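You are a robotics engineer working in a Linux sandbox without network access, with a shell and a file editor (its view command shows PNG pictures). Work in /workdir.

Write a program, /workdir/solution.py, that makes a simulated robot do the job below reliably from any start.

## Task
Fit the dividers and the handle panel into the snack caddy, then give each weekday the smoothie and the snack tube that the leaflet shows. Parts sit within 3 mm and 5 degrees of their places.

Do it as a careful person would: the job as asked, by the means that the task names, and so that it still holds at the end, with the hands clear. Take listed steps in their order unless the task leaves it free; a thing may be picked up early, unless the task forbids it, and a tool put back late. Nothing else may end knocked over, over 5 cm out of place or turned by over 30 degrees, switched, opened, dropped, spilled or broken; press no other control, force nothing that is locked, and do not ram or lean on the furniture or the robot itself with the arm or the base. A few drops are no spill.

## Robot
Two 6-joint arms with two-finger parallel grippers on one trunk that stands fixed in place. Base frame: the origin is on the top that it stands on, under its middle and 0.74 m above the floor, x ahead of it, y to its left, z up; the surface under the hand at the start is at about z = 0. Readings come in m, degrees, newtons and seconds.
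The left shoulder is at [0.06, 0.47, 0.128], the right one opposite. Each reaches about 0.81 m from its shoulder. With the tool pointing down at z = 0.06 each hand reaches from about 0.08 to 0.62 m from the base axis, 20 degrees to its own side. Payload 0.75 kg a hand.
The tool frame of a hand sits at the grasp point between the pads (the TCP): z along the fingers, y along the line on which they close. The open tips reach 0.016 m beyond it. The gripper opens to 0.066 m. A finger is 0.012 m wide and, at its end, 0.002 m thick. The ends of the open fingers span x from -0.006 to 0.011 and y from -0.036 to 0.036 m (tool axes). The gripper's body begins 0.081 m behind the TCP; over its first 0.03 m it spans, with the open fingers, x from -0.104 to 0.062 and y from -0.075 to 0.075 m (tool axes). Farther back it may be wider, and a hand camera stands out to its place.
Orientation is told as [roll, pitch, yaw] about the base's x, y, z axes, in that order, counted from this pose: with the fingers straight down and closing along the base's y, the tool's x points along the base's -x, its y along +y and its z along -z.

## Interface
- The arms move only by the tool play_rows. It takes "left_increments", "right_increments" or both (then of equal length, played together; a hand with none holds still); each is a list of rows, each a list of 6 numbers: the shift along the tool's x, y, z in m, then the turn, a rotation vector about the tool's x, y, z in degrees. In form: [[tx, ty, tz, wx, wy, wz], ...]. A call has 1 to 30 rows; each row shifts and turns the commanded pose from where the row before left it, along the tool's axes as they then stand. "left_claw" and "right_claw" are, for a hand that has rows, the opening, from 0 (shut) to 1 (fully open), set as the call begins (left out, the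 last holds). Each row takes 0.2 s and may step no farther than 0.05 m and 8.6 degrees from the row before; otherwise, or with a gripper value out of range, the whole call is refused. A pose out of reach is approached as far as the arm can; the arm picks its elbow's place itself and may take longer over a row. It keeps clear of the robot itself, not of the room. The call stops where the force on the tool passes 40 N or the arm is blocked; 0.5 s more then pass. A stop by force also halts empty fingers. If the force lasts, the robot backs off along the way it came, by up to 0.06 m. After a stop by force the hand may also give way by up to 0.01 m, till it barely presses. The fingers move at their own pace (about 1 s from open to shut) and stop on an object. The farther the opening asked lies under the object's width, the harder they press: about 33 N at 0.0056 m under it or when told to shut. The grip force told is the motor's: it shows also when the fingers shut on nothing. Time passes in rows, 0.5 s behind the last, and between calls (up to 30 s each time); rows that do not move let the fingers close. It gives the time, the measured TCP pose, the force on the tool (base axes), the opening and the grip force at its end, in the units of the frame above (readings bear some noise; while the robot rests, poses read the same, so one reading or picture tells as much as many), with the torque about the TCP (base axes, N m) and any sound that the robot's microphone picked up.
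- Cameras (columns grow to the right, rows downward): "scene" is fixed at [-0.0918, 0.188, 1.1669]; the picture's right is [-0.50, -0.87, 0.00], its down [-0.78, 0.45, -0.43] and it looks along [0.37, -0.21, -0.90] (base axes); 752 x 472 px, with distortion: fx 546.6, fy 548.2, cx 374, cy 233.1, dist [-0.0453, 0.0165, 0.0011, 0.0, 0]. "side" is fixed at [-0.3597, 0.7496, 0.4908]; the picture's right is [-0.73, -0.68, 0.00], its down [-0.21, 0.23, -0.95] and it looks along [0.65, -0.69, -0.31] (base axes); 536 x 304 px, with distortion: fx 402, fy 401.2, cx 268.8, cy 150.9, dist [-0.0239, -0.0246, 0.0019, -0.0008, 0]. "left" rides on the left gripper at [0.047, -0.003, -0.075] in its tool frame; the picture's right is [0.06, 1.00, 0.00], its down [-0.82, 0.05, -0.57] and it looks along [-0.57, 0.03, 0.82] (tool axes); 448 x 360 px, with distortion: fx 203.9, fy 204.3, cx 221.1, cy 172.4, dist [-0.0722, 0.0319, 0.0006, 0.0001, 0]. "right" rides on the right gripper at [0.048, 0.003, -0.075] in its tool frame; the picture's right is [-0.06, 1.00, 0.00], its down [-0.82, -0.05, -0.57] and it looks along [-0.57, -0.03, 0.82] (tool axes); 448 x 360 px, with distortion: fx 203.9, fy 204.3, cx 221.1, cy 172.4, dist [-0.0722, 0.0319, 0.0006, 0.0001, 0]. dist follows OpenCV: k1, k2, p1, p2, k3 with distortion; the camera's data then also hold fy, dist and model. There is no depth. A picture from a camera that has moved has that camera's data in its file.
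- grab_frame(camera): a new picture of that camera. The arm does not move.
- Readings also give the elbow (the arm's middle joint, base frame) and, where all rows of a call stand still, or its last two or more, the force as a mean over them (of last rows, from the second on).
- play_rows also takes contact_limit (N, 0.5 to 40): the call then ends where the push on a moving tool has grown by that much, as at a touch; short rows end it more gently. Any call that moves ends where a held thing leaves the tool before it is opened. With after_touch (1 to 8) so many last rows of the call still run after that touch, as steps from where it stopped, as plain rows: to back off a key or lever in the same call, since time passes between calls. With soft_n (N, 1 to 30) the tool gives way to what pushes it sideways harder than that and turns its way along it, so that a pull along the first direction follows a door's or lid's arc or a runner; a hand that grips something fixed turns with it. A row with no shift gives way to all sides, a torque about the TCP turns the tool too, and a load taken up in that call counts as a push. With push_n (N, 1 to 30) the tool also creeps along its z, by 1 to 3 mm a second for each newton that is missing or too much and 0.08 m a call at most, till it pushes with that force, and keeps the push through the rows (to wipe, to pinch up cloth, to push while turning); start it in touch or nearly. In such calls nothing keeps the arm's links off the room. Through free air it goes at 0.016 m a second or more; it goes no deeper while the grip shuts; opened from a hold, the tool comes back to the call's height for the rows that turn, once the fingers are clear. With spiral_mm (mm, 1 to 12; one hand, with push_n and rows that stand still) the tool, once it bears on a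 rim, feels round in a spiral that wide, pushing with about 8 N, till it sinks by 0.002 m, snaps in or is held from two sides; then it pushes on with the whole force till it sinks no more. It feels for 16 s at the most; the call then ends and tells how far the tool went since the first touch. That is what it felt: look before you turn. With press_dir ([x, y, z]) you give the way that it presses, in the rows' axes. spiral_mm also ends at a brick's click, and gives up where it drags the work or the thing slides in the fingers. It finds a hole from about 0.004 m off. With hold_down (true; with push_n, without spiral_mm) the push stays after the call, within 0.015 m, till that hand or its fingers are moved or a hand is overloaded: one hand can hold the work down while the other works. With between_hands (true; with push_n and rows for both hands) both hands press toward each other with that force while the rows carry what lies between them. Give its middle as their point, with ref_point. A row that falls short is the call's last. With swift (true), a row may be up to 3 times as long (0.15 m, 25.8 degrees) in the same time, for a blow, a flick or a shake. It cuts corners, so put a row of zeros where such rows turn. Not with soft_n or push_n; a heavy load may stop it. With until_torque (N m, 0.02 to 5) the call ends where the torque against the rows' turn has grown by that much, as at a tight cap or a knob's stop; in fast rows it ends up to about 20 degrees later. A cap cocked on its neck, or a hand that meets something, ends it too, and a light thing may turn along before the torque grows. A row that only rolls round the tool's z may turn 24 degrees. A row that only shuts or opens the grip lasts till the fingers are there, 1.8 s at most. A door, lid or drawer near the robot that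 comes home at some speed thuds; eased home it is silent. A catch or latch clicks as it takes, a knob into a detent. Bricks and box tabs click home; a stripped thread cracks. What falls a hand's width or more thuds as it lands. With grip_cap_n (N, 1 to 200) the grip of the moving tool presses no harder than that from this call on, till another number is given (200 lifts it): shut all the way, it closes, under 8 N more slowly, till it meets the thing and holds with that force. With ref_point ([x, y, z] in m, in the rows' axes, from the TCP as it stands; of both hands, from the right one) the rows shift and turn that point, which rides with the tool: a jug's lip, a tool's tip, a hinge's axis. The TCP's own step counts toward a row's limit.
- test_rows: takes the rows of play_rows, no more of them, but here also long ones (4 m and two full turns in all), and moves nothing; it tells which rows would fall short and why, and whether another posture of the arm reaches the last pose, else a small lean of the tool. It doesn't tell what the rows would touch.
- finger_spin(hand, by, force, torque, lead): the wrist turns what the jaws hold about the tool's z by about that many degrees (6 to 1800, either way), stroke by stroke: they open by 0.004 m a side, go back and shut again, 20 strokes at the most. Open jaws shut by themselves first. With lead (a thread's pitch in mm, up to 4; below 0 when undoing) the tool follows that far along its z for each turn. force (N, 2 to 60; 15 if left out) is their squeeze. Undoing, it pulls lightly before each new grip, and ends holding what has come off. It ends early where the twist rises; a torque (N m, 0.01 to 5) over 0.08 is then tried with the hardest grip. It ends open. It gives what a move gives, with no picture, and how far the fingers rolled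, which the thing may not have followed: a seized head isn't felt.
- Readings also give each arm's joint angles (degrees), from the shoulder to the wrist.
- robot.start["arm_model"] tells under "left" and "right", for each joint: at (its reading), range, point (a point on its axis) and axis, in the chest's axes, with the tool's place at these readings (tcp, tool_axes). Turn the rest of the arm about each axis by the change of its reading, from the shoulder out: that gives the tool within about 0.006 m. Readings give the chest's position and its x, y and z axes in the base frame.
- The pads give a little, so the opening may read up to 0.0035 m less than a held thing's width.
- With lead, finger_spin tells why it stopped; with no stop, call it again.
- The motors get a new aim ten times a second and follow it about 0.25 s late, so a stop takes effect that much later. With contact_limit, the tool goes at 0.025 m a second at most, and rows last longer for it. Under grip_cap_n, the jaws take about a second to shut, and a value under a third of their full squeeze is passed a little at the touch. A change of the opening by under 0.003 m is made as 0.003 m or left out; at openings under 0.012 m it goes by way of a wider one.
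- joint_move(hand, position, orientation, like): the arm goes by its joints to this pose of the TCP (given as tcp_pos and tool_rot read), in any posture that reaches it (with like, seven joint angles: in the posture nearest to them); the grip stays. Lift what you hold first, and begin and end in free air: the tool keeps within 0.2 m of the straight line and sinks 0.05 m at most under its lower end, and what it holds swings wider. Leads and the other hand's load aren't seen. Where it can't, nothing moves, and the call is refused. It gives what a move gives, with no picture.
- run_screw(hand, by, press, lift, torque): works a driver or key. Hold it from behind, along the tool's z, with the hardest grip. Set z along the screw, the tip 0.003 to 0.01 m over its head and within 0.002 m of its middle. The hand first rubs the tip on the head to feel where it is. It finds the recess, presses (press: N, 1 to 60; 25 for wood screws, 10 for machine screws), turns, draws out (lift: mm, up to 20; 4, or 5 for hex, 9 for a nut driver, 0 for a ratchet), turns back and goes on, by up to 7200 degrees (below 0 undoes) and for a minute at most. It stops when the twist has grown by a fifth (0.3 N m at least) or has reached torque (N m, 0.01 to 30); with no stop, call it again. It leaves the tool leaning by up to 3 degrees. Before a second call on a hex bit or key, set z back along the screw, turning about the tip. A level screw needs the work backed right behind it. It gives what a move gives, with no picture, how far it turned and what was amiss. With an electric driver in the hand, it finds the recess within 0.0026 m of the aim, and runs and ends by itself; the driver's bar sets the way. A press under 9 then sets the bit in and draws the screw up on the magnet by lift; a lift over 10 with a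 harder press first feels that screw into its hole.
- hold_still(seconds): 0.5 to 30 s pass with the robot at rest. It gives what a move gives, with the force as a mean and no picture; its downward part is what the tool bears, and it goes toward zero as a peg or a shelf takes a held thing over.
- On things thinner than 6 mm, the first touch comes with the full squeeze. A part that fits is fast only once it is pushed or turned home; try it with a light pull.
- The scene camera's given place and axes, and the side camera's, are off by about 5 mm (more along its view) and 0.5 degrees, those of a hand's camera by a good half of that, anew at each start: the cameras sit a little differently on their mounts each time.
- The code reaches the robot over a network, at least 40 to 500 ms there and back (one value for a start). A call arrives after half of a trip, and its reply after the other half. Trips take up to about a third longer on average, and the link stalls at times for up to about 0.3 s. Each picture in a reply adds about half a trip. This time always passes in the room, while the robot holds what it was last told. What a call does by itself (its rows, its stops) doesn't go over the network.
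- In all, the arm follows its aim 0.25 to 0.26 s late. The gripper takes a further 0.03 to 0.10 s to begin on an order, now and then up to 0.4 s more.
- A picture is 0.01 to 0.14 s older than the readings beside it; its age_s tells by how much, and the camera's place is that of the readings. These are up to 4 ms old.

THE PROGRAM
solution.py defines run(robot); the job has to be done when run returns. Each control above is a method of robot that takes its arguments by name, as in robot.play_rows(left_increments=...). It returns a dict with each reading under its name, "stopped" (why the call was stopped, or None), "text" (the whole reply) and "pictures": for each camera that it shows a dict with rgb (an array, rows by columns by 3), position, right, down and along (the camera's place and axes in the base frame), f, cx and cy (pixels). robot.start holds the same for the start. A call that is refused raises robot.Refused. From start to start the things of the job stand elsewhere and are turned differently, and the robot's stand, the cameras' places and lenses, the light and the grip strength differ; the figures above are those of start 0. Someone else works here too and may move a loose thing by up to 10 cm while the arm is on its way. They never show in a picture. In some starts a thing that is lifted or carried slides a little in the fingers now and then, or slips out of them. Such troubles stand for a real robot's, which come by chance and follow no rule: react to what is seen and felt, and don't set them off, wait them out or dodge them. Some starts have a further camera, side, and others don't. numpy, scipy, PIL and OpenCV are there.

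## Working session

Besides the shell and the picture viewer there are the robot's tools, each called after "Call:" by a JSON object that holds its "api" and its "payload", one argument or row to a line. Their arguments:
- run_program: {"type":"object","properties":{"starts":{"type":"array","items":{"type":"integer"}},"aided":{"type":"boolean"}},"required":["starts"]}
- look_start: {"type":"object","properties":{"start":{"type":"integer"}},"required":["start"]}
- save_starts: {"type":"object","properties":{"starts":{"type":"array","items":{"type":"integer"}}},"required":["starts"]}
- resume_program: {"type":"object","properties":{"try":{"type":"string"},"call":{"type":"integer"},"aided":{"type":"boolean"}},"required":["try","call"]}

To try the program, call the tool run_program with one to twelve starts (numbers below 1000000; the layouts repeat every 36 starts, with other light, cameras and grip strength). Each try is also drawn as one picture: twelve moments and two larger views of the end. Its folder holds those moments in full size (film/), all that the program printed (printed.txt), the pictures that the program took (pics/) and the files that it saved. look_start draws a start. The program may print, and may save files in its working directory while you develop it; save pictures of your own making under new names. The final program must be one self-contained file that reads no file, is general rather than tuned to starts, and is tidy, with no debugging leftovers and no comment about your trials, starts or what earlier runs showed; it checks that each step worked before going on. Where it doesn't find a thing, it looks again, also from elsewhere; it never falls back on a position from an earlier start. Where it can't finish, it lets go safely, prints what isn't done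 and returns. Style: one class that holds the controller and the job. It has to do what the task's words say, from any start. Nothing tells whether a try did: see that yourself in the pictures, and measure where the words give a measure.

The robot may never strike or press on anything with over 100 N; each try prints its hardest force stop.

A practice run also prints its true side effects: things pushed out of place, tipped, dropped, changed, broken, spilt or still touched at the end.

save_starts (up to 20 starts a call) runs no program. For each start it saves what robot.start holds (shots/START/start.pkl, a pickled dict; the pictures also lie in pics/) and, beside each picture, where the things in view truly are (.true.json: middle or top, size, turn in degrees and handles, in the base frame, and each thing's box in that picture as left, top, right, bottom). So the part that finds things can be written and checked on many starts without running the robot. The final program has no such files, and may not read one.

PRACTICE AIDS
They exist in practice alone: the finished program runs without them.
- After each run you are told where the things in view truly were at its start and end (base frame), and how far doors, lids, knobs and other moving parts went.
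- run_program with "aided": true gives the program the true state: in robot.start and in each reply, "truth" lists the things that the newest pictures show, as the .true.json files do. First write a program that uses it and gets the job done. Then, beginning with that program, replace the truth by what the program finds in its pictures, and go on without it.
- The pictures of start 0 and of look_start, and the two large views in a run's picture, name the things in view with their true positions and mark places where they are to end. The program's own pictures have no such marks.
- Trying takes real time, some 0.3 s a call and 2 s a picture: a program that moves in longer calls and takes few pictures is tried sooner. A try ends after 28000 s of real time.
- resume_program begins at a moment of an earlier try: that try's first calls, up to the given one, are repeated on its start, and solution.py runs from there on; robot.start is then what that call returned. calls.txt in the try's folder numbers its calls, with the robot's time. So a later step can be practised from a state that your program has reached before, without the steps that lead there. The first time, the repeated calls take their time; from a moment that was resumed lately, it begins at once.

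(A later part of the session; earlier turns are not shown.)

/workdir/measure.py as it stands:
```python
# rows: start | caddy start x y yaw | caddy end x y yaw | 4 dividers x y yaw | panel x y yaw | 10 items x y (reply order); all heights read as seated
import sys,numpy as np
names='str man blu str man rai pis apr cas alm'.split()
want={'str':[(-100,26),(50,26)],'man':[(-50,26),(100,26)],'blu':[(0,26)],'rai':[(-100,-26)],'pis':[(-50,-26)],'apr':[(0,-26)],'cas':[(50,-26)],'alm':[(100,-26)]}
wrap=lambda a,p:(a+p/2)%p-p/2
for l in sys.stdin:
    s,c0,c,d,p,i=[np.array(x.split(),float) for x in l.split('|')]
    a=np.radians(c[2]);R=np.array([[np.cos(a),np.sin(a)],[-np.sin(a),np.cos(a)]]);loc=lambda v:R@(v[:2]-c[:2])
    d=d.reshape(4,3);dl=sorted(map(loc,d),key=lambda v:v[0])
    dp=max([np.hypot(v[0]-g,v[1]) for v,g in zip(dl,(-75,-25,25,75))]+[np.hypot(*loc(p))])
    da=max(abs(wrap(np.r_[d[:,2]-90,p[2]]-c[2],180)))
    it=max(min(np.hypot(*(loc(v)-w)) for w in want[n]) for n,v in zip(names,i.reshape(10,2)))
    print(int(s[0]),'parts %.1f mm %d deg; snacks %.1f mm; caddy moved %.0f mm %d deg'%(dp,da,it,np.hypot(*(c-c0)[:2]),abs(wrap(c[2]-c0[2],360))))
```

Call:
{"api": "run_program", "payload": {
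  "starts": [656943,81988,651561,123715,533901,242520,83869,761453,650852,806978,177010,681184]
}}

```text
start 656943: the program ran to its end; ended at 901 s after 589 calls; force stops 0; side effects: none; picture: runs/048_start656943/film.png
truly, at the start (base frame, m): snack caddy middle [0.244, -0.027, 0.028], turned -37.0 degrees; divider middle [0.293, 0.342, 0.034], turned 0.0 degrees; divider middle [0.293, 0.282, 0.034], turned 0.0 degrees; divider middle [0.293, 0.222, 0.034], turned 0.0 degrees; divider middle [0.293, 0.162, 0.034], turned 0.0 degrees; handle panel middle [0.408, 0.252, 0.072], turned -90.0 degrees; strawberry smoothie middle [0.424, -0.388, 0.059], turned 118.0 degrees; mango smoothie middle [0.429, -0.179, 0.05], turned 33.0 degrees; blueberry smoothie middle [0.408, -0.249, 0.059], turned -87.0 degrees; strawberry smoothie middle [0.428, -0.469, 0.059], turned -75.0 degrees; mango smoothie middle [0.33, -0.222, 0.059], turned -139.0 degrees; raisin tube middle [0.097, -0.343, 0.041], turned -40.0 degrees; pistachio tube middle [0.318, -0.412, 0.05], turned 25.0 degrees; apricot tube middle [0.116, -0.28, 0.041], turned -89.0 degrees; cashew tube middle [0.333, -0.315, 0.05], turned -100.0 degrees; almond tube middle [0.258, -0.249, 0.05], turned -108.0 degrees
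truly, at the end (base frame, m): snack caddy middle [0.244, -0.03, 0.028], turned -37.0 degrees; divider middle [0.305, -0.075, 0.031], turned -127.0 degrees; divider middle [0.265, -0.045, 0.031], turned -127.0 degrees; divider middle [0.224, -0.015, 0.031], turned -127.0 degrees; divider middle [0.184, 0.015, 0.031], turned 53.0 degrees; handle panel middle [0.245, -0.03, 0.069], turned 143.0 degrees; strawberry smoothie middle [0.301, -0.039, 0.056], turned 140.0 degrees; mango smoothie middle [0.22, 0.021, 0.056], turned 77.0 degrees; blueberry smoothie middle [0.259, -0.009, 0.056], turned -64.0 degrees; strawberry smoothie middle [0.18, 0.051, 0.056], turned 22.0 degrees; mango smoothie middle [0.34, -0.068, 0.056], turned -131.0 degrees; raisin tube middle [0.148, 0.01, 0.047], turned 73.0 degrees; pistachio tube middle [0.189, -0.02, 0.047], turned 33.0 degrees; apricot tube middle [0.23, -0.051, 0.047], turned 41.0 degrees; cashew tube middle [0.27, -0.08, 0.047], turned -33.0 degrees; almond tube middle [0.309, -0.11, 0.047], turned -95.0 degrees
Looking again, as the right arm reports: stopped in row 8 (right hand): the held thing left the tool.

start 81988: the program ran to its end; ended at 760 s after 527 calls; force stops 0; side effects: none; picture: runs/048_start81988/film.png
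truly, at the start (base frame, m): snack caddy middle [0.298, -0.028, 0.028], turned 145.0 degrees; divider middle [0.293, 0.342, 0.034], turned 0.0 degrees; divider middle [0.293, 0.282, 0.034], turned 0.0 degrees; divider middle [0.293, 0.222, 0.034], turned 0.0 degrees; divider middle [0.293, 0.162, 0.034], turned 0.0 degrees; handle panel middle [0.408, 0.252, 0.072], turned -90.0 degrees; strawberry smoothie middle [0.408, -0.315, 0.059], turned -105.0 degrees; mango smoothie middle [0.305, -0.241, 0.059], turned 38.0 degrees; blueberry smoothie middle [0.422, -0.186, 0.05], turned 179.0 degrees; strawberry smoothie middle [0.237, -0.447, 0.059], turned -79.0 degrees; mango smoothie middle [0.408, -0.381, 0.059], turned -69.0 degrees; raisin tube middle [0.267, -0.367, 0.05], turned -8.0 degrees; pistachio tube middle [0.333, -0.381, 0.05], turned -84.0 degrees; apricot tube middle [0.071, -0.266, 0.041], turned -20.0 degrees; cashew tube middle [0.333, -0.315, 0.05], turned -100.0 degrees; almond tube middle [0.232, -0.248, 0.05], turned 27.0 degrees
truly, at the end (base frame, m): snack caddy middle [0.299, -0.015, 0.028], turned 155.0 degrees; divider middle [0.277, -0.005, 0.031], turned -115.0 degrees; divider middle [0.322, -0.026, 0.031], turned -115.0 degrees; divider middle [0.231, 0.016, 0.031], turned -115.0 degrees; divider middle [0.367, -0.048, 0.031], turned -115.0 degrees; handle panel middle [0.298, -0.016, 0.069], turned 155.0 degrees; strawberry smoothie middle [0.243, -0.018, 0.056], turned -87.0 degrees; mango smoothie middle [0.334, -0.061, 0.056], turned 71.0 degrees; blueberry smoothie middle [0.289, -0.04, 0.056], turned -147.0 degrees; strawberry smoothie middle [0.379, -0.082, 0.056], turned -15.0 degrees; mango smoothie middle [0.197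, 0.004, 0.056], turned -20.0 degrees; raisin tube middle [0.401, -0.034, 0.047], turned 160.0 degrees; pistachio tube middle [0.356, -0.014, 0.047], turned -65.0 degrees; apricot tube middle [0.311, 0.008, 0.047], turned -61.0 degrees; cashew tube middle [0.265, 0.029, 0.047], turned -36.0 degrees; almond tube middle [0.22, 0.05, 0.047], turned 75.0 degrees

start 651561: the program ran to its end; ended at 793 s after 562 calls; force stops 0; side effects: none; picture: runs/048_start651561/film.png
truly, at the start (base frame, m): snack caddy middle [0.281, -0.052, 0.028], turned -105.0 degrees; divider middle [0.293, 0.342, 0.034], turned 0.0 degrees; divider middle [0.293, 0.282, 0.034], turned 0.0 degrees; divider middle [0.293, 0.222, 0.034], turned 0.0 degrees; divider middle [0.293, 0.162, 0.034], turned 0.0 degrees; handle panel middle [0.408, 0.252, 0.072], turned -90.0 degrees; strawberry smoothie middle [0.343, -0.415, 0.059], turned -12.0 degrees; mango smoothie middle [0.319, -0.248, 0.059], turned -7.0 degrees; blueberry smoothie middle [0.44, -0.174, 0.05], turned -167.0 degrees; strawberry smoothie middle [0.325, -0.562, 0.019], turned 175.0 degrees; mango smoothie middle [0.41, -0.435, 0.059], turned -92.0 degrees; raisin tube middle [0.288, -0.355, 0.05], turned 89.0 degrees; pistachio tube middle [0.438, -0.254, 0.05], turned -119.0 degrees; apricot tube middle [0.136, -0.29, 0.041], turned 62.0 degrees; cashew tube middle [0.229, -0.42, 0.05], turned -60.0 degrees; almond tube middle [0.258, -0.249, 0.05], turned -108.0 degrees
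truly, at the end (base frame, m): snack caddy middle [0.28, -0.049, 0.028], turned -113.0 degrees; divider middle [0.251, -0.117, 0.031], turned -23.0 degrees; divider middle [0.27, -0.073, 0.031], turned -23.0 degrees; divider middle [0.29, -0.027, 0.031], turned -23.0 degrees; divider middle [0.309, 0.019, 0.031], turned -23.0 degrees; handle panel middle [0.28, -0.049, 0.069], turned 66.0 degrees; strawberry smoothie middle [0.342, 0.032, 0.056], turned 38.0 degrees; mango smoothie middle [0.324, -0.013, 0.056], turned -62.0 degrees; blueberry smoothie middle [0.303, -0.061, 0.056], turned 123.0 degrees; strawberry smoothie middle [0.284, -0.106, 0.056], turned 138.0 degrees; mango smoothie middle [0.264, -0.15, 0.056], turned -41.0 degrees; raisin tube middle [0.295, 0.053, 0.047], turned -99.0 degrees; pistachio tube middle [0.276, 0.007, 0.047], turned 157.0 degrees; apricot tube middle [0.257, -0.041, 0.047], turned 113.0 degrees; cashew tube middle [0.236, -0.085, 0.047], turned -113.0 degrees; almond tube middle [0.218, -0.13, 0.047], turned 138.0 degrees

start 123715: the program ran to its end; ended at 964 s after 605 calls; force stops 0; side effects: none; picture: runs/048_start123715/film.png
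truly, at the start (base frame, m): snack caddy middle [0.275, -0.042, 0.028], turned -79.0 degrees; divider middle [0.293, 0.342, 0.034], turned 0.0 degrees; divider middle [0.293, 0.282, 0.034], turned 0.0 degrees; divider middle [0.293, 0.222, 0.034], turned 0.0 degrees; divider middle [0.293, 0.162, 0.034], turned 0.0 degrees; handle panel middle [0.408, 0.252, 0.072], turned -90.0 degrees; strawberry smoothie middle [0.408, -0.315, 0.059], turned -105.0 degrees; mango smoothie middle [0.321, -0.246, 0.059], turned -110.0 degrees; blueberry smoothie middle [0.507, -0.29, 0.02], turned -92.0 degrees; strawberry smoothie middle [0.336, -0.464, 0.059], turned -61.0 degrees; mango smoothie middle [0.265, -0.418, 0.059], turned 100.0 degrees; raisin tube middle [0.129, -0.263, 0.041], turned 84.0 degrees; pistachio tube middle [0.333, -0.381, 0.05], turned -84.0 degrees; apricot tube middle [0.225, -0.333, 0.05], turned 40.0 degrees; cashew tube middle [0.333, -0.315, 0.05], turned -100.0 degrees; almond tube middle [0.421, -0.169, 0.041], turned -137.0 degrees
truly, at the end (base frame, m): snack caddy middle [0.263, -0.038, 0.028], turned -80.0 degrees; divider middle [0.276, -0.113, 0.031], turned 10.0 degrees; divider middle [0.268, -0.062, 0.031], turned 10.0 degrees; divider middle [0.259, -0.014, 0.031], turned 10.0 degrees; divider middle [0.251, 0.036, 0.031], turned -170.0 degrees; handle panel middle [0.263, -0.038, 0.069], turned 100.0 degrees; strawberry smoothie middle [0.297, -0.083, 0.056], turned -141.0 degrees; mango smoothie middle [0.281, 0.016, 0.056], turned -129.0 degrees; blueberry smoothie middle [0.288, -0.034, 0.056], turned 170.0 degrees; strawberry smoothie middle [0.271, 0.065, 0.056], turned 9.0 degrees; mango smoothie middle [0.306, -0.132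, 0.056], turned 139.0 degrees; raisin tube middle [0.221, 0.056, 0.047], turned -149.0 degrees; pistachio tube middle [0.229, 0.008, 0.047], turned -151.0 degrees; apricot tube middle [0.238, -0.043, 0.047], turned -131.0 degrees; cashew tube middle [0.247, -0.093, 0.047], turned -77.0 degrees; almond tube middle [0.254, -0.141, 0.047], turned -129.0 degrees
Looking again, as the caddy is not where it was.
Looking again, as the caddy is not where it was.
Looking again, as the almond tube is not where it was.

start 533901: the program ran to its end; ended at 808 s after 497 calls; force stops 0; side effects: none; picture: runs/048_start533901/film.png
truly, at the start (base frame, m): snack caddy middle [0.348, -0.049, 0.028], turned -58.0 degrees; divider middle [0.293, 0.342, 0.034], turned 0.0 degrees; divider middle [0.293, 0.282, 0.034], turned 0.0 degrees; divider middle [0.293, 0.222, 0.034], turned 0.0 degrees; divider middle [0.293, 0.162, 0.034], turned 0.0 degrees; handle panel middle [0.408, 0.252, 0.072], turned -90.0 degrees; strawberry smoothie middle [0.408, -0.315, 0.059], turned -105.0 degrees; mango smoothie middle [0.333, -0.249, 0.059], turned -96.0 degrees; blueberry smoothie middle [0.432, -0.247, 0.059], turned 128.0 degrees; strawberry smoothie middle [0.255, -0.471, 0.059], turned 12.0 degrees; mango smoothie middle [0.442, -0.416, 0.059], turned 152.0 degrees; raisin tube middle [0.135, -0.313, 0.041], turned 106.0 degrees; pistachio tube middle [0.381, -0.403, 0.05], turned -106.0 degrees; apricot tube middle [0.237, -0.39, 0.05], turned 141.0 degrees; cashew tube middle [0.333, -0.315, 0.05], turned -100.0 degrees; almond tube middle [0.236, -0.241, 0.05], turned 85.0 degrees
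truly, at the end (base frame, m): snack caddy middle [0.347, -0.042, 0.028], turned -56.0 degrees; divider middle [0.305, 0.02, 0.031], turned -146.0 degrees; divider middle [0.333, -0.022, 0.031], turned -146.0 degrees; divider middle [0.36, -0.063, 0.031], turned -146.0 degrees; divider middle [0.388, -0.105, 0.031], turned -146.0 degrees; handle panel middle [0.347, -0.043, 0.069], turned 124.0 degrees; strawberry smoothie middle [0.396, -0.069, 0.056], turned -117.0 degrees; mango smoothie middle [0.341, 0.012, 0.056], turned -79.0 degrees; blueberry smoothie middle [0.368, -0.029, 0.056], turned -48.0 degrees; strawberry smoothie middle [0.312, 0.055, 0.056], turned 105.0 degrees; mango smoothie middle [0.423, -0.111, 0.056], turned 173.0 degrees; raisin tube middle [0.27, 0.027, 0.047], turned 169.0 degrees; pistachio tube middle [0.298, -0.015, 0.047], turned -87.0 degrees; apricot tube middle [0.325, -0.057, 0.047], turned 97.0 degrees; cashew tube middle [0.353, -0.1, 0.047], turned -67.0 degrees; almond tube middle [0.38, -0.139, 0.047], turned -17.0 degrees

start 242520: the program ran to its end; ended at 837 s after 484 calls; force stops 0; side effects: none; picture: runs/048_start242520/film.png
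truly, at the start (base frame, m): snack caddy middle [0.278, -0.043, 0.028], turned 67.0 degrees; divider middle [0.293, 0.342, 0.034], turned 0.0 degrees; divider middle [0.293, 0.282, 0.034], turned 0.0 degrees; divider middle [0.293, 0.222, 0.034], turned 0.0 degrees; divider middle [0.293, 0.162, 0.034], turned 0.0 degrees; handle panel middle [0.408, 0.252, 0.072], turned -90.0 degrees; strawberry smoothie middle [0.408, -0.315, 0.059], turned -105.0 degrees; mango smoothie middle [0.246, -0.436, 0.059], turned 88.0 degrees; blueberry smoothie middle [0.355, -0.233, 0.059], turned -9.0 degrees; strawberry smoothie middle [0.351, -0.475, 0.059], turned -32.0 degrees; mango smoothie middle [0.408, -0.381, 0.059], turned -69.0 degrees; raisin tube middle [0.115, -0.253, 0.041], turned -127.0 degrees; pistachio tube middle [0.445, -0.15, 0.018], turned -11.0 degrees; apricot tube middle [0.185, -0.272, 0.041], turned 27.0 degrees; cashew tube middle [0.296, -0.351, 0.05], turned 14.0 degrees; almond tube middle [0.258, -0.249, 0.05], turned -108.0 degrees
truly, at the end (base frame, m): snack caddy middle [0.278, -0.042, 0.028], turned 68.0 degrees; divider middle [0.249, -0.112, 0.031], turned -22.0 degrees; divider middle [0.268, -0.065, 0.031], turned -22.0 degrees; divider middle [0.287, -0.019, 0.031], turned -22.0 degrees; divider middle [0.306, 0.026, 0.031], turned -22.0 degrees; handle panel middle [0.278, -0.043, 0.069], turned 68.0 degrees; strawberry smoothie middle [0.273, 0.014, 0.056], turned 23.0 degrees; mango smoothie middle [0.29, 0.059, 0.056], turned 111.0 degrees; blueberry smoothie middle [0.255, -0.033, 0.056], turned 103.0 degrees; strawberry smoothie middle [0.216, -0.125, 0.056], turned 36.0 degrees; mango smoothie middle [0.234, -0.079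, 0.056], turned -91.0 degrees; raisin tube middle [0.262, -0.145, 0.047], turned -75.0 degrees; pistachio tube middle [0.283, -0.098, 0.047], turned -149.0 degrees; apricot tube middle [0.301, -0.052, 0.047], turned -11.0 degrees; cashew tube middle [0.322, -0.006, 0.047], turned -8.0 degrees; almond tube middle [0.34, 0.04, 0.047], turned 171.0 degrees

start 83869: the program ran to its end; ended at 756 s after 509 calls; force stops 0; side effects: none; picture: runs/048_start83869/film.png
truly, at the start (base frame, m): snack caddy middle [0.235, -0.043, 0.028], turned -176.0 degrees; divider middle [0.293, 0.342, 0.034], turned 0.0 degrees; divider middle [0.293, 0.282, 0.034], turned 0.0 degrees; divider middle [0.293, 0.222, 0.034], turned 0.0 degrees; divider middle [0.293, 0.162, 0.034], turned 0.0 degrees; handle panel middle [0.408, 0.252, 0.072], turned -90.0 degrees; strawberry smoothie middle [0.408, -0.315, 0.059], turned -105.0 degrees; mango smoothie middle [0.333, -0.249, 0.059], turned -96.0 degrees; blueberry smoothie middle [0.325, -0.322, 0.059], turned -72.0 degrees; strawberry smoothie middle [0.311, -0.555, 0.019], turned 1.0 degrees; mango smoothie middle [0.423, -0.396, 0.059], turned -158.0 degrees; raisin tube middle [0.251, -0.358, 0.05], turned 169.0 degrees; pistachio tube middle [0.307, -0.411, 0.05], turned -84.0 degrees; apricot tube middle [0.108, -0.319, 0.041], turned -151.0 degrees; cashew tube middle [0.451, -0.169, 0.041], turned 116.0 degrees; almond tube middle [0.241, -0.224, 0.05], turned -133.0 degrees
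truly, at the end (base frame, m): snack caddy middle [0.235, -0.044, 0.028], turned -175.0 degrees; divider middle [0.161, -0.051, 0.031], turned -85.0 degrees; divider middle [0.21, -0.047, 0.031], turned -85.0 degrees; divider middle [0.261, -0.042, 0.031], turned -85.0 degrees; divider middle [0.31, -0.038, 0.031], turned -85.0 degrees; handle panel middle [0.236, -0.044, 0.069], turned -175.0 degrees; strawberry smoothie middle [0.187, -0.074, 0.056], turned -56.0 degrees; mango smoothie middle [0.288, -0.065, 0.056], turned 149.0 degrees; blueberry smoothie middle [0.236, -0.071, 0.056], turned 174.0 degrees; strawberry smoothie middle [0.337, -0.061, 0.056], turned -9.0 degrees; mango smoothie middle [0.138, -0.079, 0.056], turned -123.0 degrees; raisin tube middle [0.333, -0.01, 0.047], turned 173.0 degrees; pistachio tube middle [0.283, -0.014, 0.047], turned -50.0 degrees; apricot tube middle [0.233, -0.018, 0.047], turned -98.0 degrees; cashew tube middle [0.183, -0.024, 0.047], turned 30.0 degrees; almond tube middle [0.133, -0.026, 0.047], turned -51.0 degrees

start 761453: the program ran to its end; ended at 762 s after 444 calls; force stops 0; side effects: none; picture: runs/048_start761453/film.png
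truly, at the start (base frame, m): snack caddy middle [0.22, -0.003, 0.028], turned 168.0 degrees; divider middle [0.293, 0.342, 0.034], turned 0.0 degrees; divider middle [0.293, 0.282, 0.034], turned 0.0 degrees; divider middle [0.293, 0.222, 0.034], turned 0.0 degrees; divider middle [0.293, 0.162, 0.034], turned 0.0 degrees; handle panel middle [0.408, 0.252, 0.072], turned -90.0 degrees; strawberry smoothie middle [0.408, -0.315, 0.059], turned -105.0 degrees; mango smoothie middle [0.333, -0.249, 0.059], turned -96.0 degrees; blueberry smoothie middle [0.408, -0.249, 0.059], turned -87.0 degrees; strawberry smoothie middle [0.261, -0.467, 0.059], turned 20.0 degrees; mango smoothie middle [0.42, -0.433, 0.059], turned 109.0 degrees; raisin tube middle [0.106, -0.266, 0.041], turned 62.0 degrees; pistachio tube middle [0.333, -0.381, 0.05], turned -84.0 degrees; apricot tube middle [0.224, -0.34, 0.05], turned -118.0 degrees; cashew tube middle [0.239, -0.234, 0.05], turned -20.0 degrees; almond tube middle [0.406, -0.17, 0.041], turned -142.0 degrees
truly, at the end (base frame, m): snack caddy middle [0.22, -0.002, 0.028], turned 168.0 degrees; divider middle [0.147, 0.013, 0.031], turned -102.0 degrees; divider middle [0.196, 0.003, 0.031], turned -102.0 degrees; divider middle [0.245, -0.007, 0.031], turned -102.0 degrees; divider middle [0.294, -0.017, 0.031], turned -102.0 degrees; handle panel middle [0.22, -0.002, 0.069], turned 168.0 degrees; strawberry smoothie middle [0.313, -0.049, 0.056], turned -56.0 degrees; mango smoothie middle [0.265, -0.037, 0.056], turned -47.0 degrees; blueberry smoothie middle [0.215, -0.026, 0.056], turned -38.0 degrees; strawberry smoothie middle [0.165, -0.018, 0.056], turned 99.0 degrees; mango smoothie middle [0.117, -0.007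, 0.056], turned 128.0 degrees; raisin tube middle [0.323, 0.003, 0.047], turned 22.0 degrees; pistachio tube middle [0.275, 0.012, 0.047], turned -50.0 degrees; apricot tube middle [0.226, 0.023, 0.047], turned -72.0 degrees; cashew tube middle [0.177, 0.034, 0.047], turned 28.0 degrees; almond tube middle [0.128, 0.043, 0.047], turned -65.0 degrees

start 650852: the program ran to its end; ended at 987 s after 570 calls; force stops 0; side effects: none; picture: runs/048_start650852/film.png
truly, at the start (base frame, m): snack caddy middle [0.308, -0.01, 0.028], turned 10.0 degrees; divider middle [0.293, 0.342, 0.034], turned 0.0 degrees; divider middle [0.293, 0.282, 0.034], turned 0.0 degrees; divider middle [0.293, 0.222, 0.034], turned 0.0 degrees; divider middle [0.293, 0.162, 0.034], turned 0.0 degrees; handle panel middle [0.408, 0.252, 0.072], turned -90.0 degrees; strawberry smoothie middle [0.426, -0.171, 0.05], turned 136.0 degrees; mango smoothie middle [0.333, -0.389, 0.059], turned -118.0 degrees; blueberry smoothie middle [0.408, -0.249, 0.059], turned -87.0 degrees; strawberry smoothie middle [0.344, -0.55, 0.02], turned -179.0 degrees; mango smoothie middle [0.408, -0.381, 0.059], turned -69.0 degrees; raisin tube middle [0.267, -0.395, 0.05], turned -165.0 degrees; pistachio tube middle [0.4, -0.3, 0.05], turned -90.0 degrees; apricot tube middle [0.065, -0.291, 0.041], turned 35.0 degrees; cashew tube middle [0.334, -0.197, 0.041], turned 51.0 degrees; almond tube middle [0.258, -0.229, 0.05], turned 158.0 degrees
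truly, at the end (base frame, m): snack caddy middle [0.309, -0.008, 0.028], turned 10.0 degrees; divider middle [0.235, -0.021, 0.031], turned -80.0 degrees; divider middle [0.285, -0.013, 0.031], turned -80.0 degrees; divider middle [0.334, -0.004, 0.031], turned -80.0 degrees; divider middle [0.383, 0.004, 0.031], turned -80.0 degrees; handle panel middle [0.309, -0.009, 0.069], turned -170.0 degrees; strawberry smoothie middle [0.355, 0.025, 0.056], turned 162.0 degrees; mango smoothie middle [0.403, 0.033, 0.056], turned -47.0 degrees; blueberry smoothie middle [0.305, 0.017, 0.056], turned -49.0 degrees; strawberry smoothie middle [0.207, 0.0, 0.056], turned -150.0 degrees; mango smoothie middle [0.255, 0.008, 0.056], turned 34.0 degrees; raisin tube middle [0.215, -0.051, 0.047], turned -135.0 degrees; pistachio tube middle [0.263, -0.044, 0.047], turned -65.0 degrees; apricot tube middle [0.313, -0.033, 0.047], turned -164.0 degrees; cashew tube middle [0.363, -0.026, 0.047], turned 106.0 degrees; almond tube middle [0.412, -0.017, 0.047], turned 169.0 degrees

start 806978: the program ran to its end; ended at 711 s after 485 calls; force stops 0; side effects: none; picture: runs/048_start806978/film.png
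truly, at the start (base frame, m): snack caddy middle [0.309, -0.026, 0.028], turned -18.0 degrees; divider middle [0.293, 0.342, 0.034], turned 0.0 degrees; divider middle [0.293, 0.282, 0.034], turned 0.0 degrees; divider middle [0.293, 0.222, 0.034], turned 0.0 degrees; divider middle [0.293, 0.162, 0.034], turned 0.0 degrees; handle panel middle [0.408, 0.252, 0.072], turned -90.0 degrees; strawberry smoothie middle [0.378, -0.314, 0.059], turned -179.0 degrees; mango smoothie middle [0.333, -0.249, 0.059], turned -96.0 degrees; blueberry smoothie middle [0.408, -0.249, 0.059], turned -87.0 degrees; strawberry smoothie middle [0.382, -0.467, 0.059], turned -111.0 degrees; mango smoothie middle [0.408, -0.381, 0.059], turned -69.0 degrees; raisin tube middle [0.059, -0.259, 0.041], turned 28.0 degrees; pistachio tube middle [0.345, -0.392, 0.05], turned 70.0 degrees; apricot tube middle [0.255, -0.345, 0.05], turned 168.0 degrees; cashew tube middle [0.319, -0.321, 0.05], turned -57.0 degrees; almond tube middle [0.258, -0.249, 0.05], turned -108.0 degrees
truly, at the end (base frame, m): snack caddy middle [0.308, -0.026, 0.028], turned -17.0 degrees; divider middle [0.237, -0.004, 0.031], turned -107.0 degrees; divider middle [0.285, -0.019, 0.031], turned -108.0 degrees; divider middle [0.333, -0.034, 0.031], turned -107.0 degrees; divider middle [0.38, -0.049, 0.031], turned -108.0 degrees; handle panel middle [0.309, -0.026, 0.069], turned 163.0 degrees; strawberry smoothie middle [0.364, -0.016, 0.056], turned -168.0 degrees; mango smoothie middle [0.268, 0.014, 0.056], turned -54.0 degrees; blueberry smoothie middle [0.317, -0.002, 0.056], turned -45.0 degrees; strawberry smoothie middle [0.221, 0.028, 0.056], turned -39.0 degrees; mango smoothie middle [0.411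, -0.032, 0.056], turned -10.0 degrees; raisin tube middle [0.206, -0.02, 0.047], turned 177.0 degrees; pistachio tube middle [0.253, -0.036, 0.047], turned 98.0 degrees; apricot tube middle [0.302, -0.05, 0.047], turned 75.0 degrees; cashew tube middle [0.348, -0.066, 0.047], turned 31.0 degrees; almond tube middle [0.397, -0.081, 0.047], turned 100.0 degrees

start 177010: the program ran to its end; ended at 820 s after 605 calls; force stops 0; side effects: none; picture: runs/048_start177010/film.png
truly, at the start (base frame, m): snack caddy middle [0.333, -0.042, 0.028], turned -99.0 degrees; divider middle [0.293, 0.342, 0.034], turned 0.0 degrees; divider middle [0.293, 0.282, 0.034], turned 0.0 degrees; divider middle [0.293, 0.222, 0.034], turned 0.0 degrees; divider middle [0.293, 0.162, 0.034], turned 0.0 degrees; handle panel middle [0.408, 0.252, 0.072], turned -90.0 degrees; strawberry smoothie middle [0.442, -0.365, 0.059], turned 177.0 degrees; mango smoothie middle [0.312, -0.239, 0.059], turned -52.0 degrees; blueberry smoothie middle [0.404, -0.223, 0.059], turned 16.0 degrees; strawberry smoothie middle [0.411, -0.547, 0.02], turned -1.0 degrees; mango smoothie middle [0.366, -0.373, 0.059], turned -9.0 degrees; raisin tube middle [0.154, -0.272, 0.041], turned -78.0 degrees; pistachio tube middle [0.297, -0.408, 0.05], turned 154.0 degrees; apricot tube middle [0.09, -0.319, 0.041], turned -149.0 degrees; cashew tube middle [0.316, -0.305, 0.05], turned 178.0 degrees; almond tube middle [0.236, -0.226, 0.05], turned -103.0 degrees
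truly, at the end (base frame, m): snack caddy middle [0.248, -0.04, 0.028], turned -107.0 degrees; divider middle [0.226, -0.111, 0.031], turned -17.0 degrees; divider middle [0.24, -0.064, 0.031], turned -17.0 degrees; divider middle [0.255, -0.016, 0.031], turned -17.0 degrees; divider middle [0.27, 0.032, 0.031], turned -18.0 degrees; handle panel middle [0.248, -0.04, 0.069], turned 73.0 degrees; strawberry smoothie middle [0.258, -0.095, 0.056], turned 129.0 degrees; mango smoothie middle [0.288, 0.0, 0.056], turned -102.0 degrees; blueberry smoothie middle [0.271, -0.049, 0.056], turned -29.0 degrees; strawberry smoothie middle [0.303, 0.047, 0.056], turned 90.0 degrees; mango smoothie middle [0.244, -0.143, 0.056], turned 31.0 degrees; raisin tube middle [0.253, 0.062, 0.047], turned 85.0 degrees; pistachio tube middle [0.239, 0.014, 0.047], turned -105.0 degrees; apricot tube middle [0.224, -0.032, 0.047], turned -91.0 degrees; cashew tube middle [0.209, -0.079, 0.047], turned 163.0 degrees; almond tube middle [0.194, -0.128, 0.047], turned -135.0 degrees
Looking again, as the caddy is not where it was.

start 681184: the program ran to its end; ended at 631 s after 463 calls; force stops 0; side effects: none; picture: runs/048_start681184/film.png
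truly, at the start (base frame, m): snack caddy middle [0.252, -0.066, 0.028], turned -29.0 degrees; divider middle [0.293, 0.342, 0.034], turned 0.0 degrees; divider middle [0.293, 0.282, 0.034], turned 0.0 degrees; divider middle [0.293, 0.222, 0.034], turned 0.0 degrees; divider middle [0.293, 0.162, 0.034], turned 0.0 degrees; handle panel middle [0.408, 0.252, 0.072], turned -90.0 degrees; strawberry smoothie middle [0.416, -0.316, 0.059], turned -100.0 degrees; mango smoothie middle [0.336, -0.257, 0.059], turned -91.0 degrees; blueberry smoothie middle [0.41, -0.25, 0.059], turned -82.0 degrees; strawberry smoothie middle [0.333, -0.458, 0.059], turned 134.0 degrees; mango smoothie middle [0.422, -0.382, 0.059], turned -64.0 degrees; raisin tube middle [0.251, -0.339, 0.05], turned -118.0 degrees; pistachio tube middle [0.348, -0.389, 0.05], turned -79.0 degrees; apricot tube middle [0.168, -0.385, 0.041], turned 103.0 degrees; cashew tube middle [0.342, -0.323, 0.05], turned -95.0 degrees; almond tube middle [0.267, -0.25, 0.05], turned 82.0 degrees
truly, at the end (base frame, m): snack caddy middle [0.252, -0.064, 0.028], turned -28.0 degrees; divider middle [0.273, -0.075, 0.031], turned -118.0 degrees; divider middle [0.317, -0.099, 0.031], turned -118.0 degrees; divider middle [0.23, -0.052, 0.031], turned -118.0 degrees; divider middle [0.186, -0.028, 0.031], turned -118.0 degrees; handle panel middle [0.252, -0.064, 0.069], turned 152.0 degrees; strawberry smoothie middle [0.309, -0.064, 0.056], turned -67.0 degrees; mango smoothie middle [0.22, -0.017, 0.056], turned -64.0 degrees; blueberry smoothie middle [0.264, -0.041, 0.056], turned -50.0 degrees; strawberry smoothie middle [0.176, 0.007, 0.056], turned -164.0 degrees; mango smoothie middle [0.352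, -0.087, 0.056], turned -17.0 degrees; raisin tube middle [0.151, -0.039, 0.047], turned 95.0 degrees; pistachio tube middle [0.194, -0.062, 0.047], turned -35.0 degrees; apricot tube middle [0.24, -0.088, 0.047], turned -72.0 degrees; cashew tube middle [0.283, -0.111, 0.047], turned -18.0 degrees; almond tube middle [0.328, -0.133, 0.047], turned 145.0 degrees
```

```bash
cd /workdir && cat > runs/048_rows.txt <<'E'
656943|244 -27 -37|244 -30 -37|305 -75 -127 265 -45 -127 224 -15 -127 184 15 53|245 -30 143|301 -39 220 21 259 -9 180 51 340 -68 148 10 189 -20 230 -51 270 -80 309 -110
81988|298 -28 145|299 -15 155|277 -5 -115 322 -26 -115 231 16 -115 367 -48 -115|298 -16 155|243 -18 334 -61 289 -40 379 -82 197 4 401 -34 356 -14 311 8 265 29 220 50
651561|281 -52 -105|280 -49 -113|251 -117 -23 270 -73 -23 290 -27 -23 309 19 -23|280 -49 66|342 32 324 -13 303 -61 284 -106 264 -150 295 53 276 7 257 -41 236 -85 218 -130
123715|275 -42 -79|263 -38 -80|276 -113 10 268 -62 10 259 -14 10 251 36 -170|263 -38 100|297 -83 281 16 288 -34 271 65 306 -132 221 56 229 8 238 -43 247 -93 254 -141
533901|348 -49 -58|347 -42 -56|305 20 -146 333 -22 -146 360 -63 -146 388 -105 -146|347 -43 124|396 -69 341 12 368 -29 312 55 423 -111 270 27 298 -15 325 -57 353 -100 380 -139
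242520|278 -43 67|278 -42 68|249 -112 -22 268 -65 -22 287 -19 -22 306 26 -22|278 -43 68|273 14 290 59 255 -33 216 -125 234 -79 262 -145 283 -98 301 -52 322 -6 340 40
83869|235 -43 -176|235 -44 -175|161 -51 -85 210 -47 -85 261 -42 -85 310 -38 -85|236 -44 -175|187 -74 288 -65 236 -71 337 -61 138 -79 333 -10 283 -14 233 -18 183 -24 133 -26
761453|220 -3 168|220 -2 168|147 13 -102 196 3 -102 245 -7 -102 294 -17 -102|220 -2 168|313 -49 265 -37 215 -26 165 -18 117 -7 323 3 275 12 226 23 177 34 128 43
650852|308 -10 10|309 -8 10|235 -21 -80 285 -13 -80 334 -4 -80 383 4 -80|309 -9 -170|355 25 403 33 305 17 207 0 255 8 215 -51 263 -44 313 -33 363 -26 412 -17
806978|309 -26 -18|308 -26 -17|237 -4 -107 285 -19 -108 333 -34 -107 380 -49 -108|309 -26 163|364 -16 268 14 317 -2 221 28 411 -32 206 -20 253 -36 302 -50 348 -66 397 -81
177010|333 -42 -99|248 -40 -107|226 -111 -17 240 -64 -17 255 -16 -17 270 32 -18|248 -40 73|258 -95 288 0 271 -49 303 47 244 -143 253 62 239 14 224 -32 209 -79 194 -128
681184|252 -66 -29|252 -64 -28|273 -75 -118 317 -99 -118 230 -52 -118 186 -28 -118|252 -64 152|309 -64 220 -17 264 -41 176 7 352 -87 151 -39 194 -62 240 -88 283 -111 328 -133
E
python3 measure.py < runs/048_rows.txt | tee runs/048_measured.txt; ls runs/048_start177010/pics/*scene.png | sed 's/.*pics.//' | tr '\n' ' '; cmp solution.py runs/048_start177010/solution.py && echo same
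```

```text
656943 parts 1.1 mm 0 deg; snacks 1.9 mm; caddy moved 3 mm 0 deg
81988 parts 1.4 mm 0 deg; snacks 1.7 mm; caddy moved 13 mm 10 deg
651561 parts 1.1 mm 1 deg; snacks 2.4 mm; caddy moved 3 mm 8 deg
123715 parts 1.1 mm 0 deg; snacks 1.5 mm; caddy moved 13 mm 1 deg
533901 parts 1.2 mm 0 deg; snacks 2.0 mm; caddy moved 7 mm 2 deg
242520 parts 1.5 mm 0 deg; snacks 2.7 mm; caddy moved 1 mm 1 deg
83869 parts 1.1 mm 0 deg; snacks 1.7 mm; caddy moved 1 mm 1 deg
761453 parts 0.9 mm 0 deg; snacks 1.7 mm; caddy moved 1 mm 0 deg
650852 parts 1.0 mm 0 deg; snacks 2.1 mm; caddy moved 2 mm 0 deg
806978 parts 1.3 mm 1 deg; snacks 2.0 mm; caddy moved 1 mm 1 deg
177010 parts 0.7 mm 1 deg; snacks 2.3 mm; caddy moved 85 mm 8 deg
681184 parts 1.3 mm 0 deg; snacks 2.2 mm; caddy moved 2 mm 1 deg
000_scene.png 001_scene.png 007_scene.png 008_scene.png 009_scene.png 010_scene.png 011_scene.png 020_scene.png 021_scene.png 022_scene.png 038_scene.png 039_scene.png 216_scene.png 614_scene.png same
```

View /workdir/runs/048_start177010/film.png

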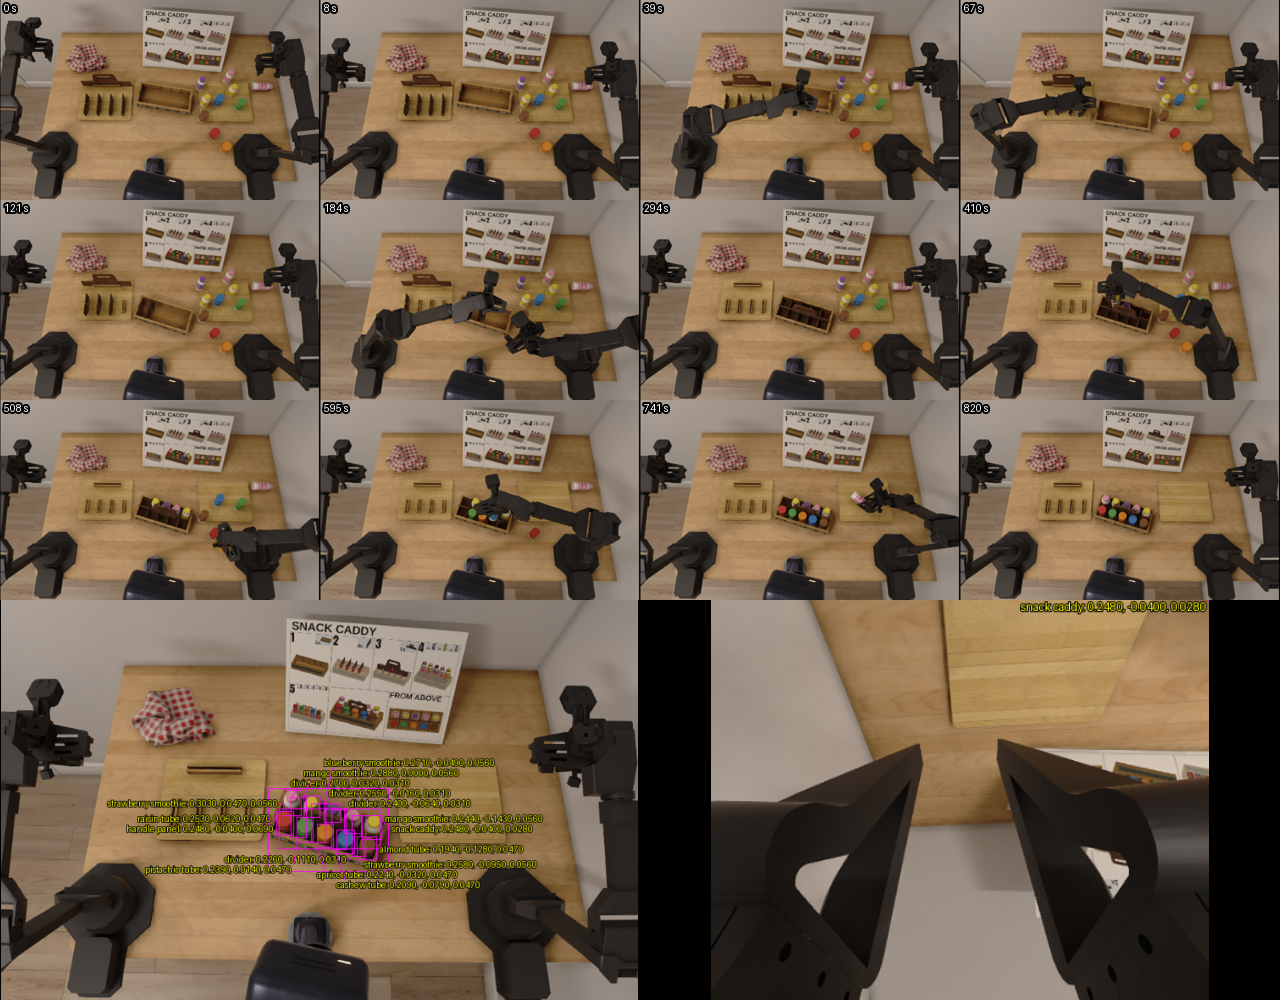

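```bash
cd /workdir && head -22 solution.py; grep -n -i "trial\|debug\|todo\|earlier run\|practice\|starts\b" solution.py; grep -c "^class " solution.py; cmp solution.py old/solution_clean_d.py && echo "final = tested build"
```

```text
"""Assembles the snack caddy and fills it as its leaflet shows.

Things are found by laying edge models over the pictures. The same fits tell where each hand truly is,
so every grip and every insertion is aimed by sight and checked afterwards.
"""
from contextlib import suppress
from functools import lru_cache
from itertools import chain as chained, islice, product
from types import SimpleNamespace as Record

import cv2
import numpy as np
from scipy.optimize import linear_sum_assignment
from scipy.spatial import ConvexHull, KDTree
from scipy.spatial.transform import Rotation

# ---------------------------------------------------------------- poses (4 x 4; metres and degrees)

DOWN = np.diag([-1.0, 1.0, -1.0])
LINK_TO_TOOL = np.array([[0.0, 0, 1], [0, 1, 0], [-1, 0, 0]])


1202:        """Widens a part of the estimate; with a value, it starts afresh from that."""
1
final = tested build
```

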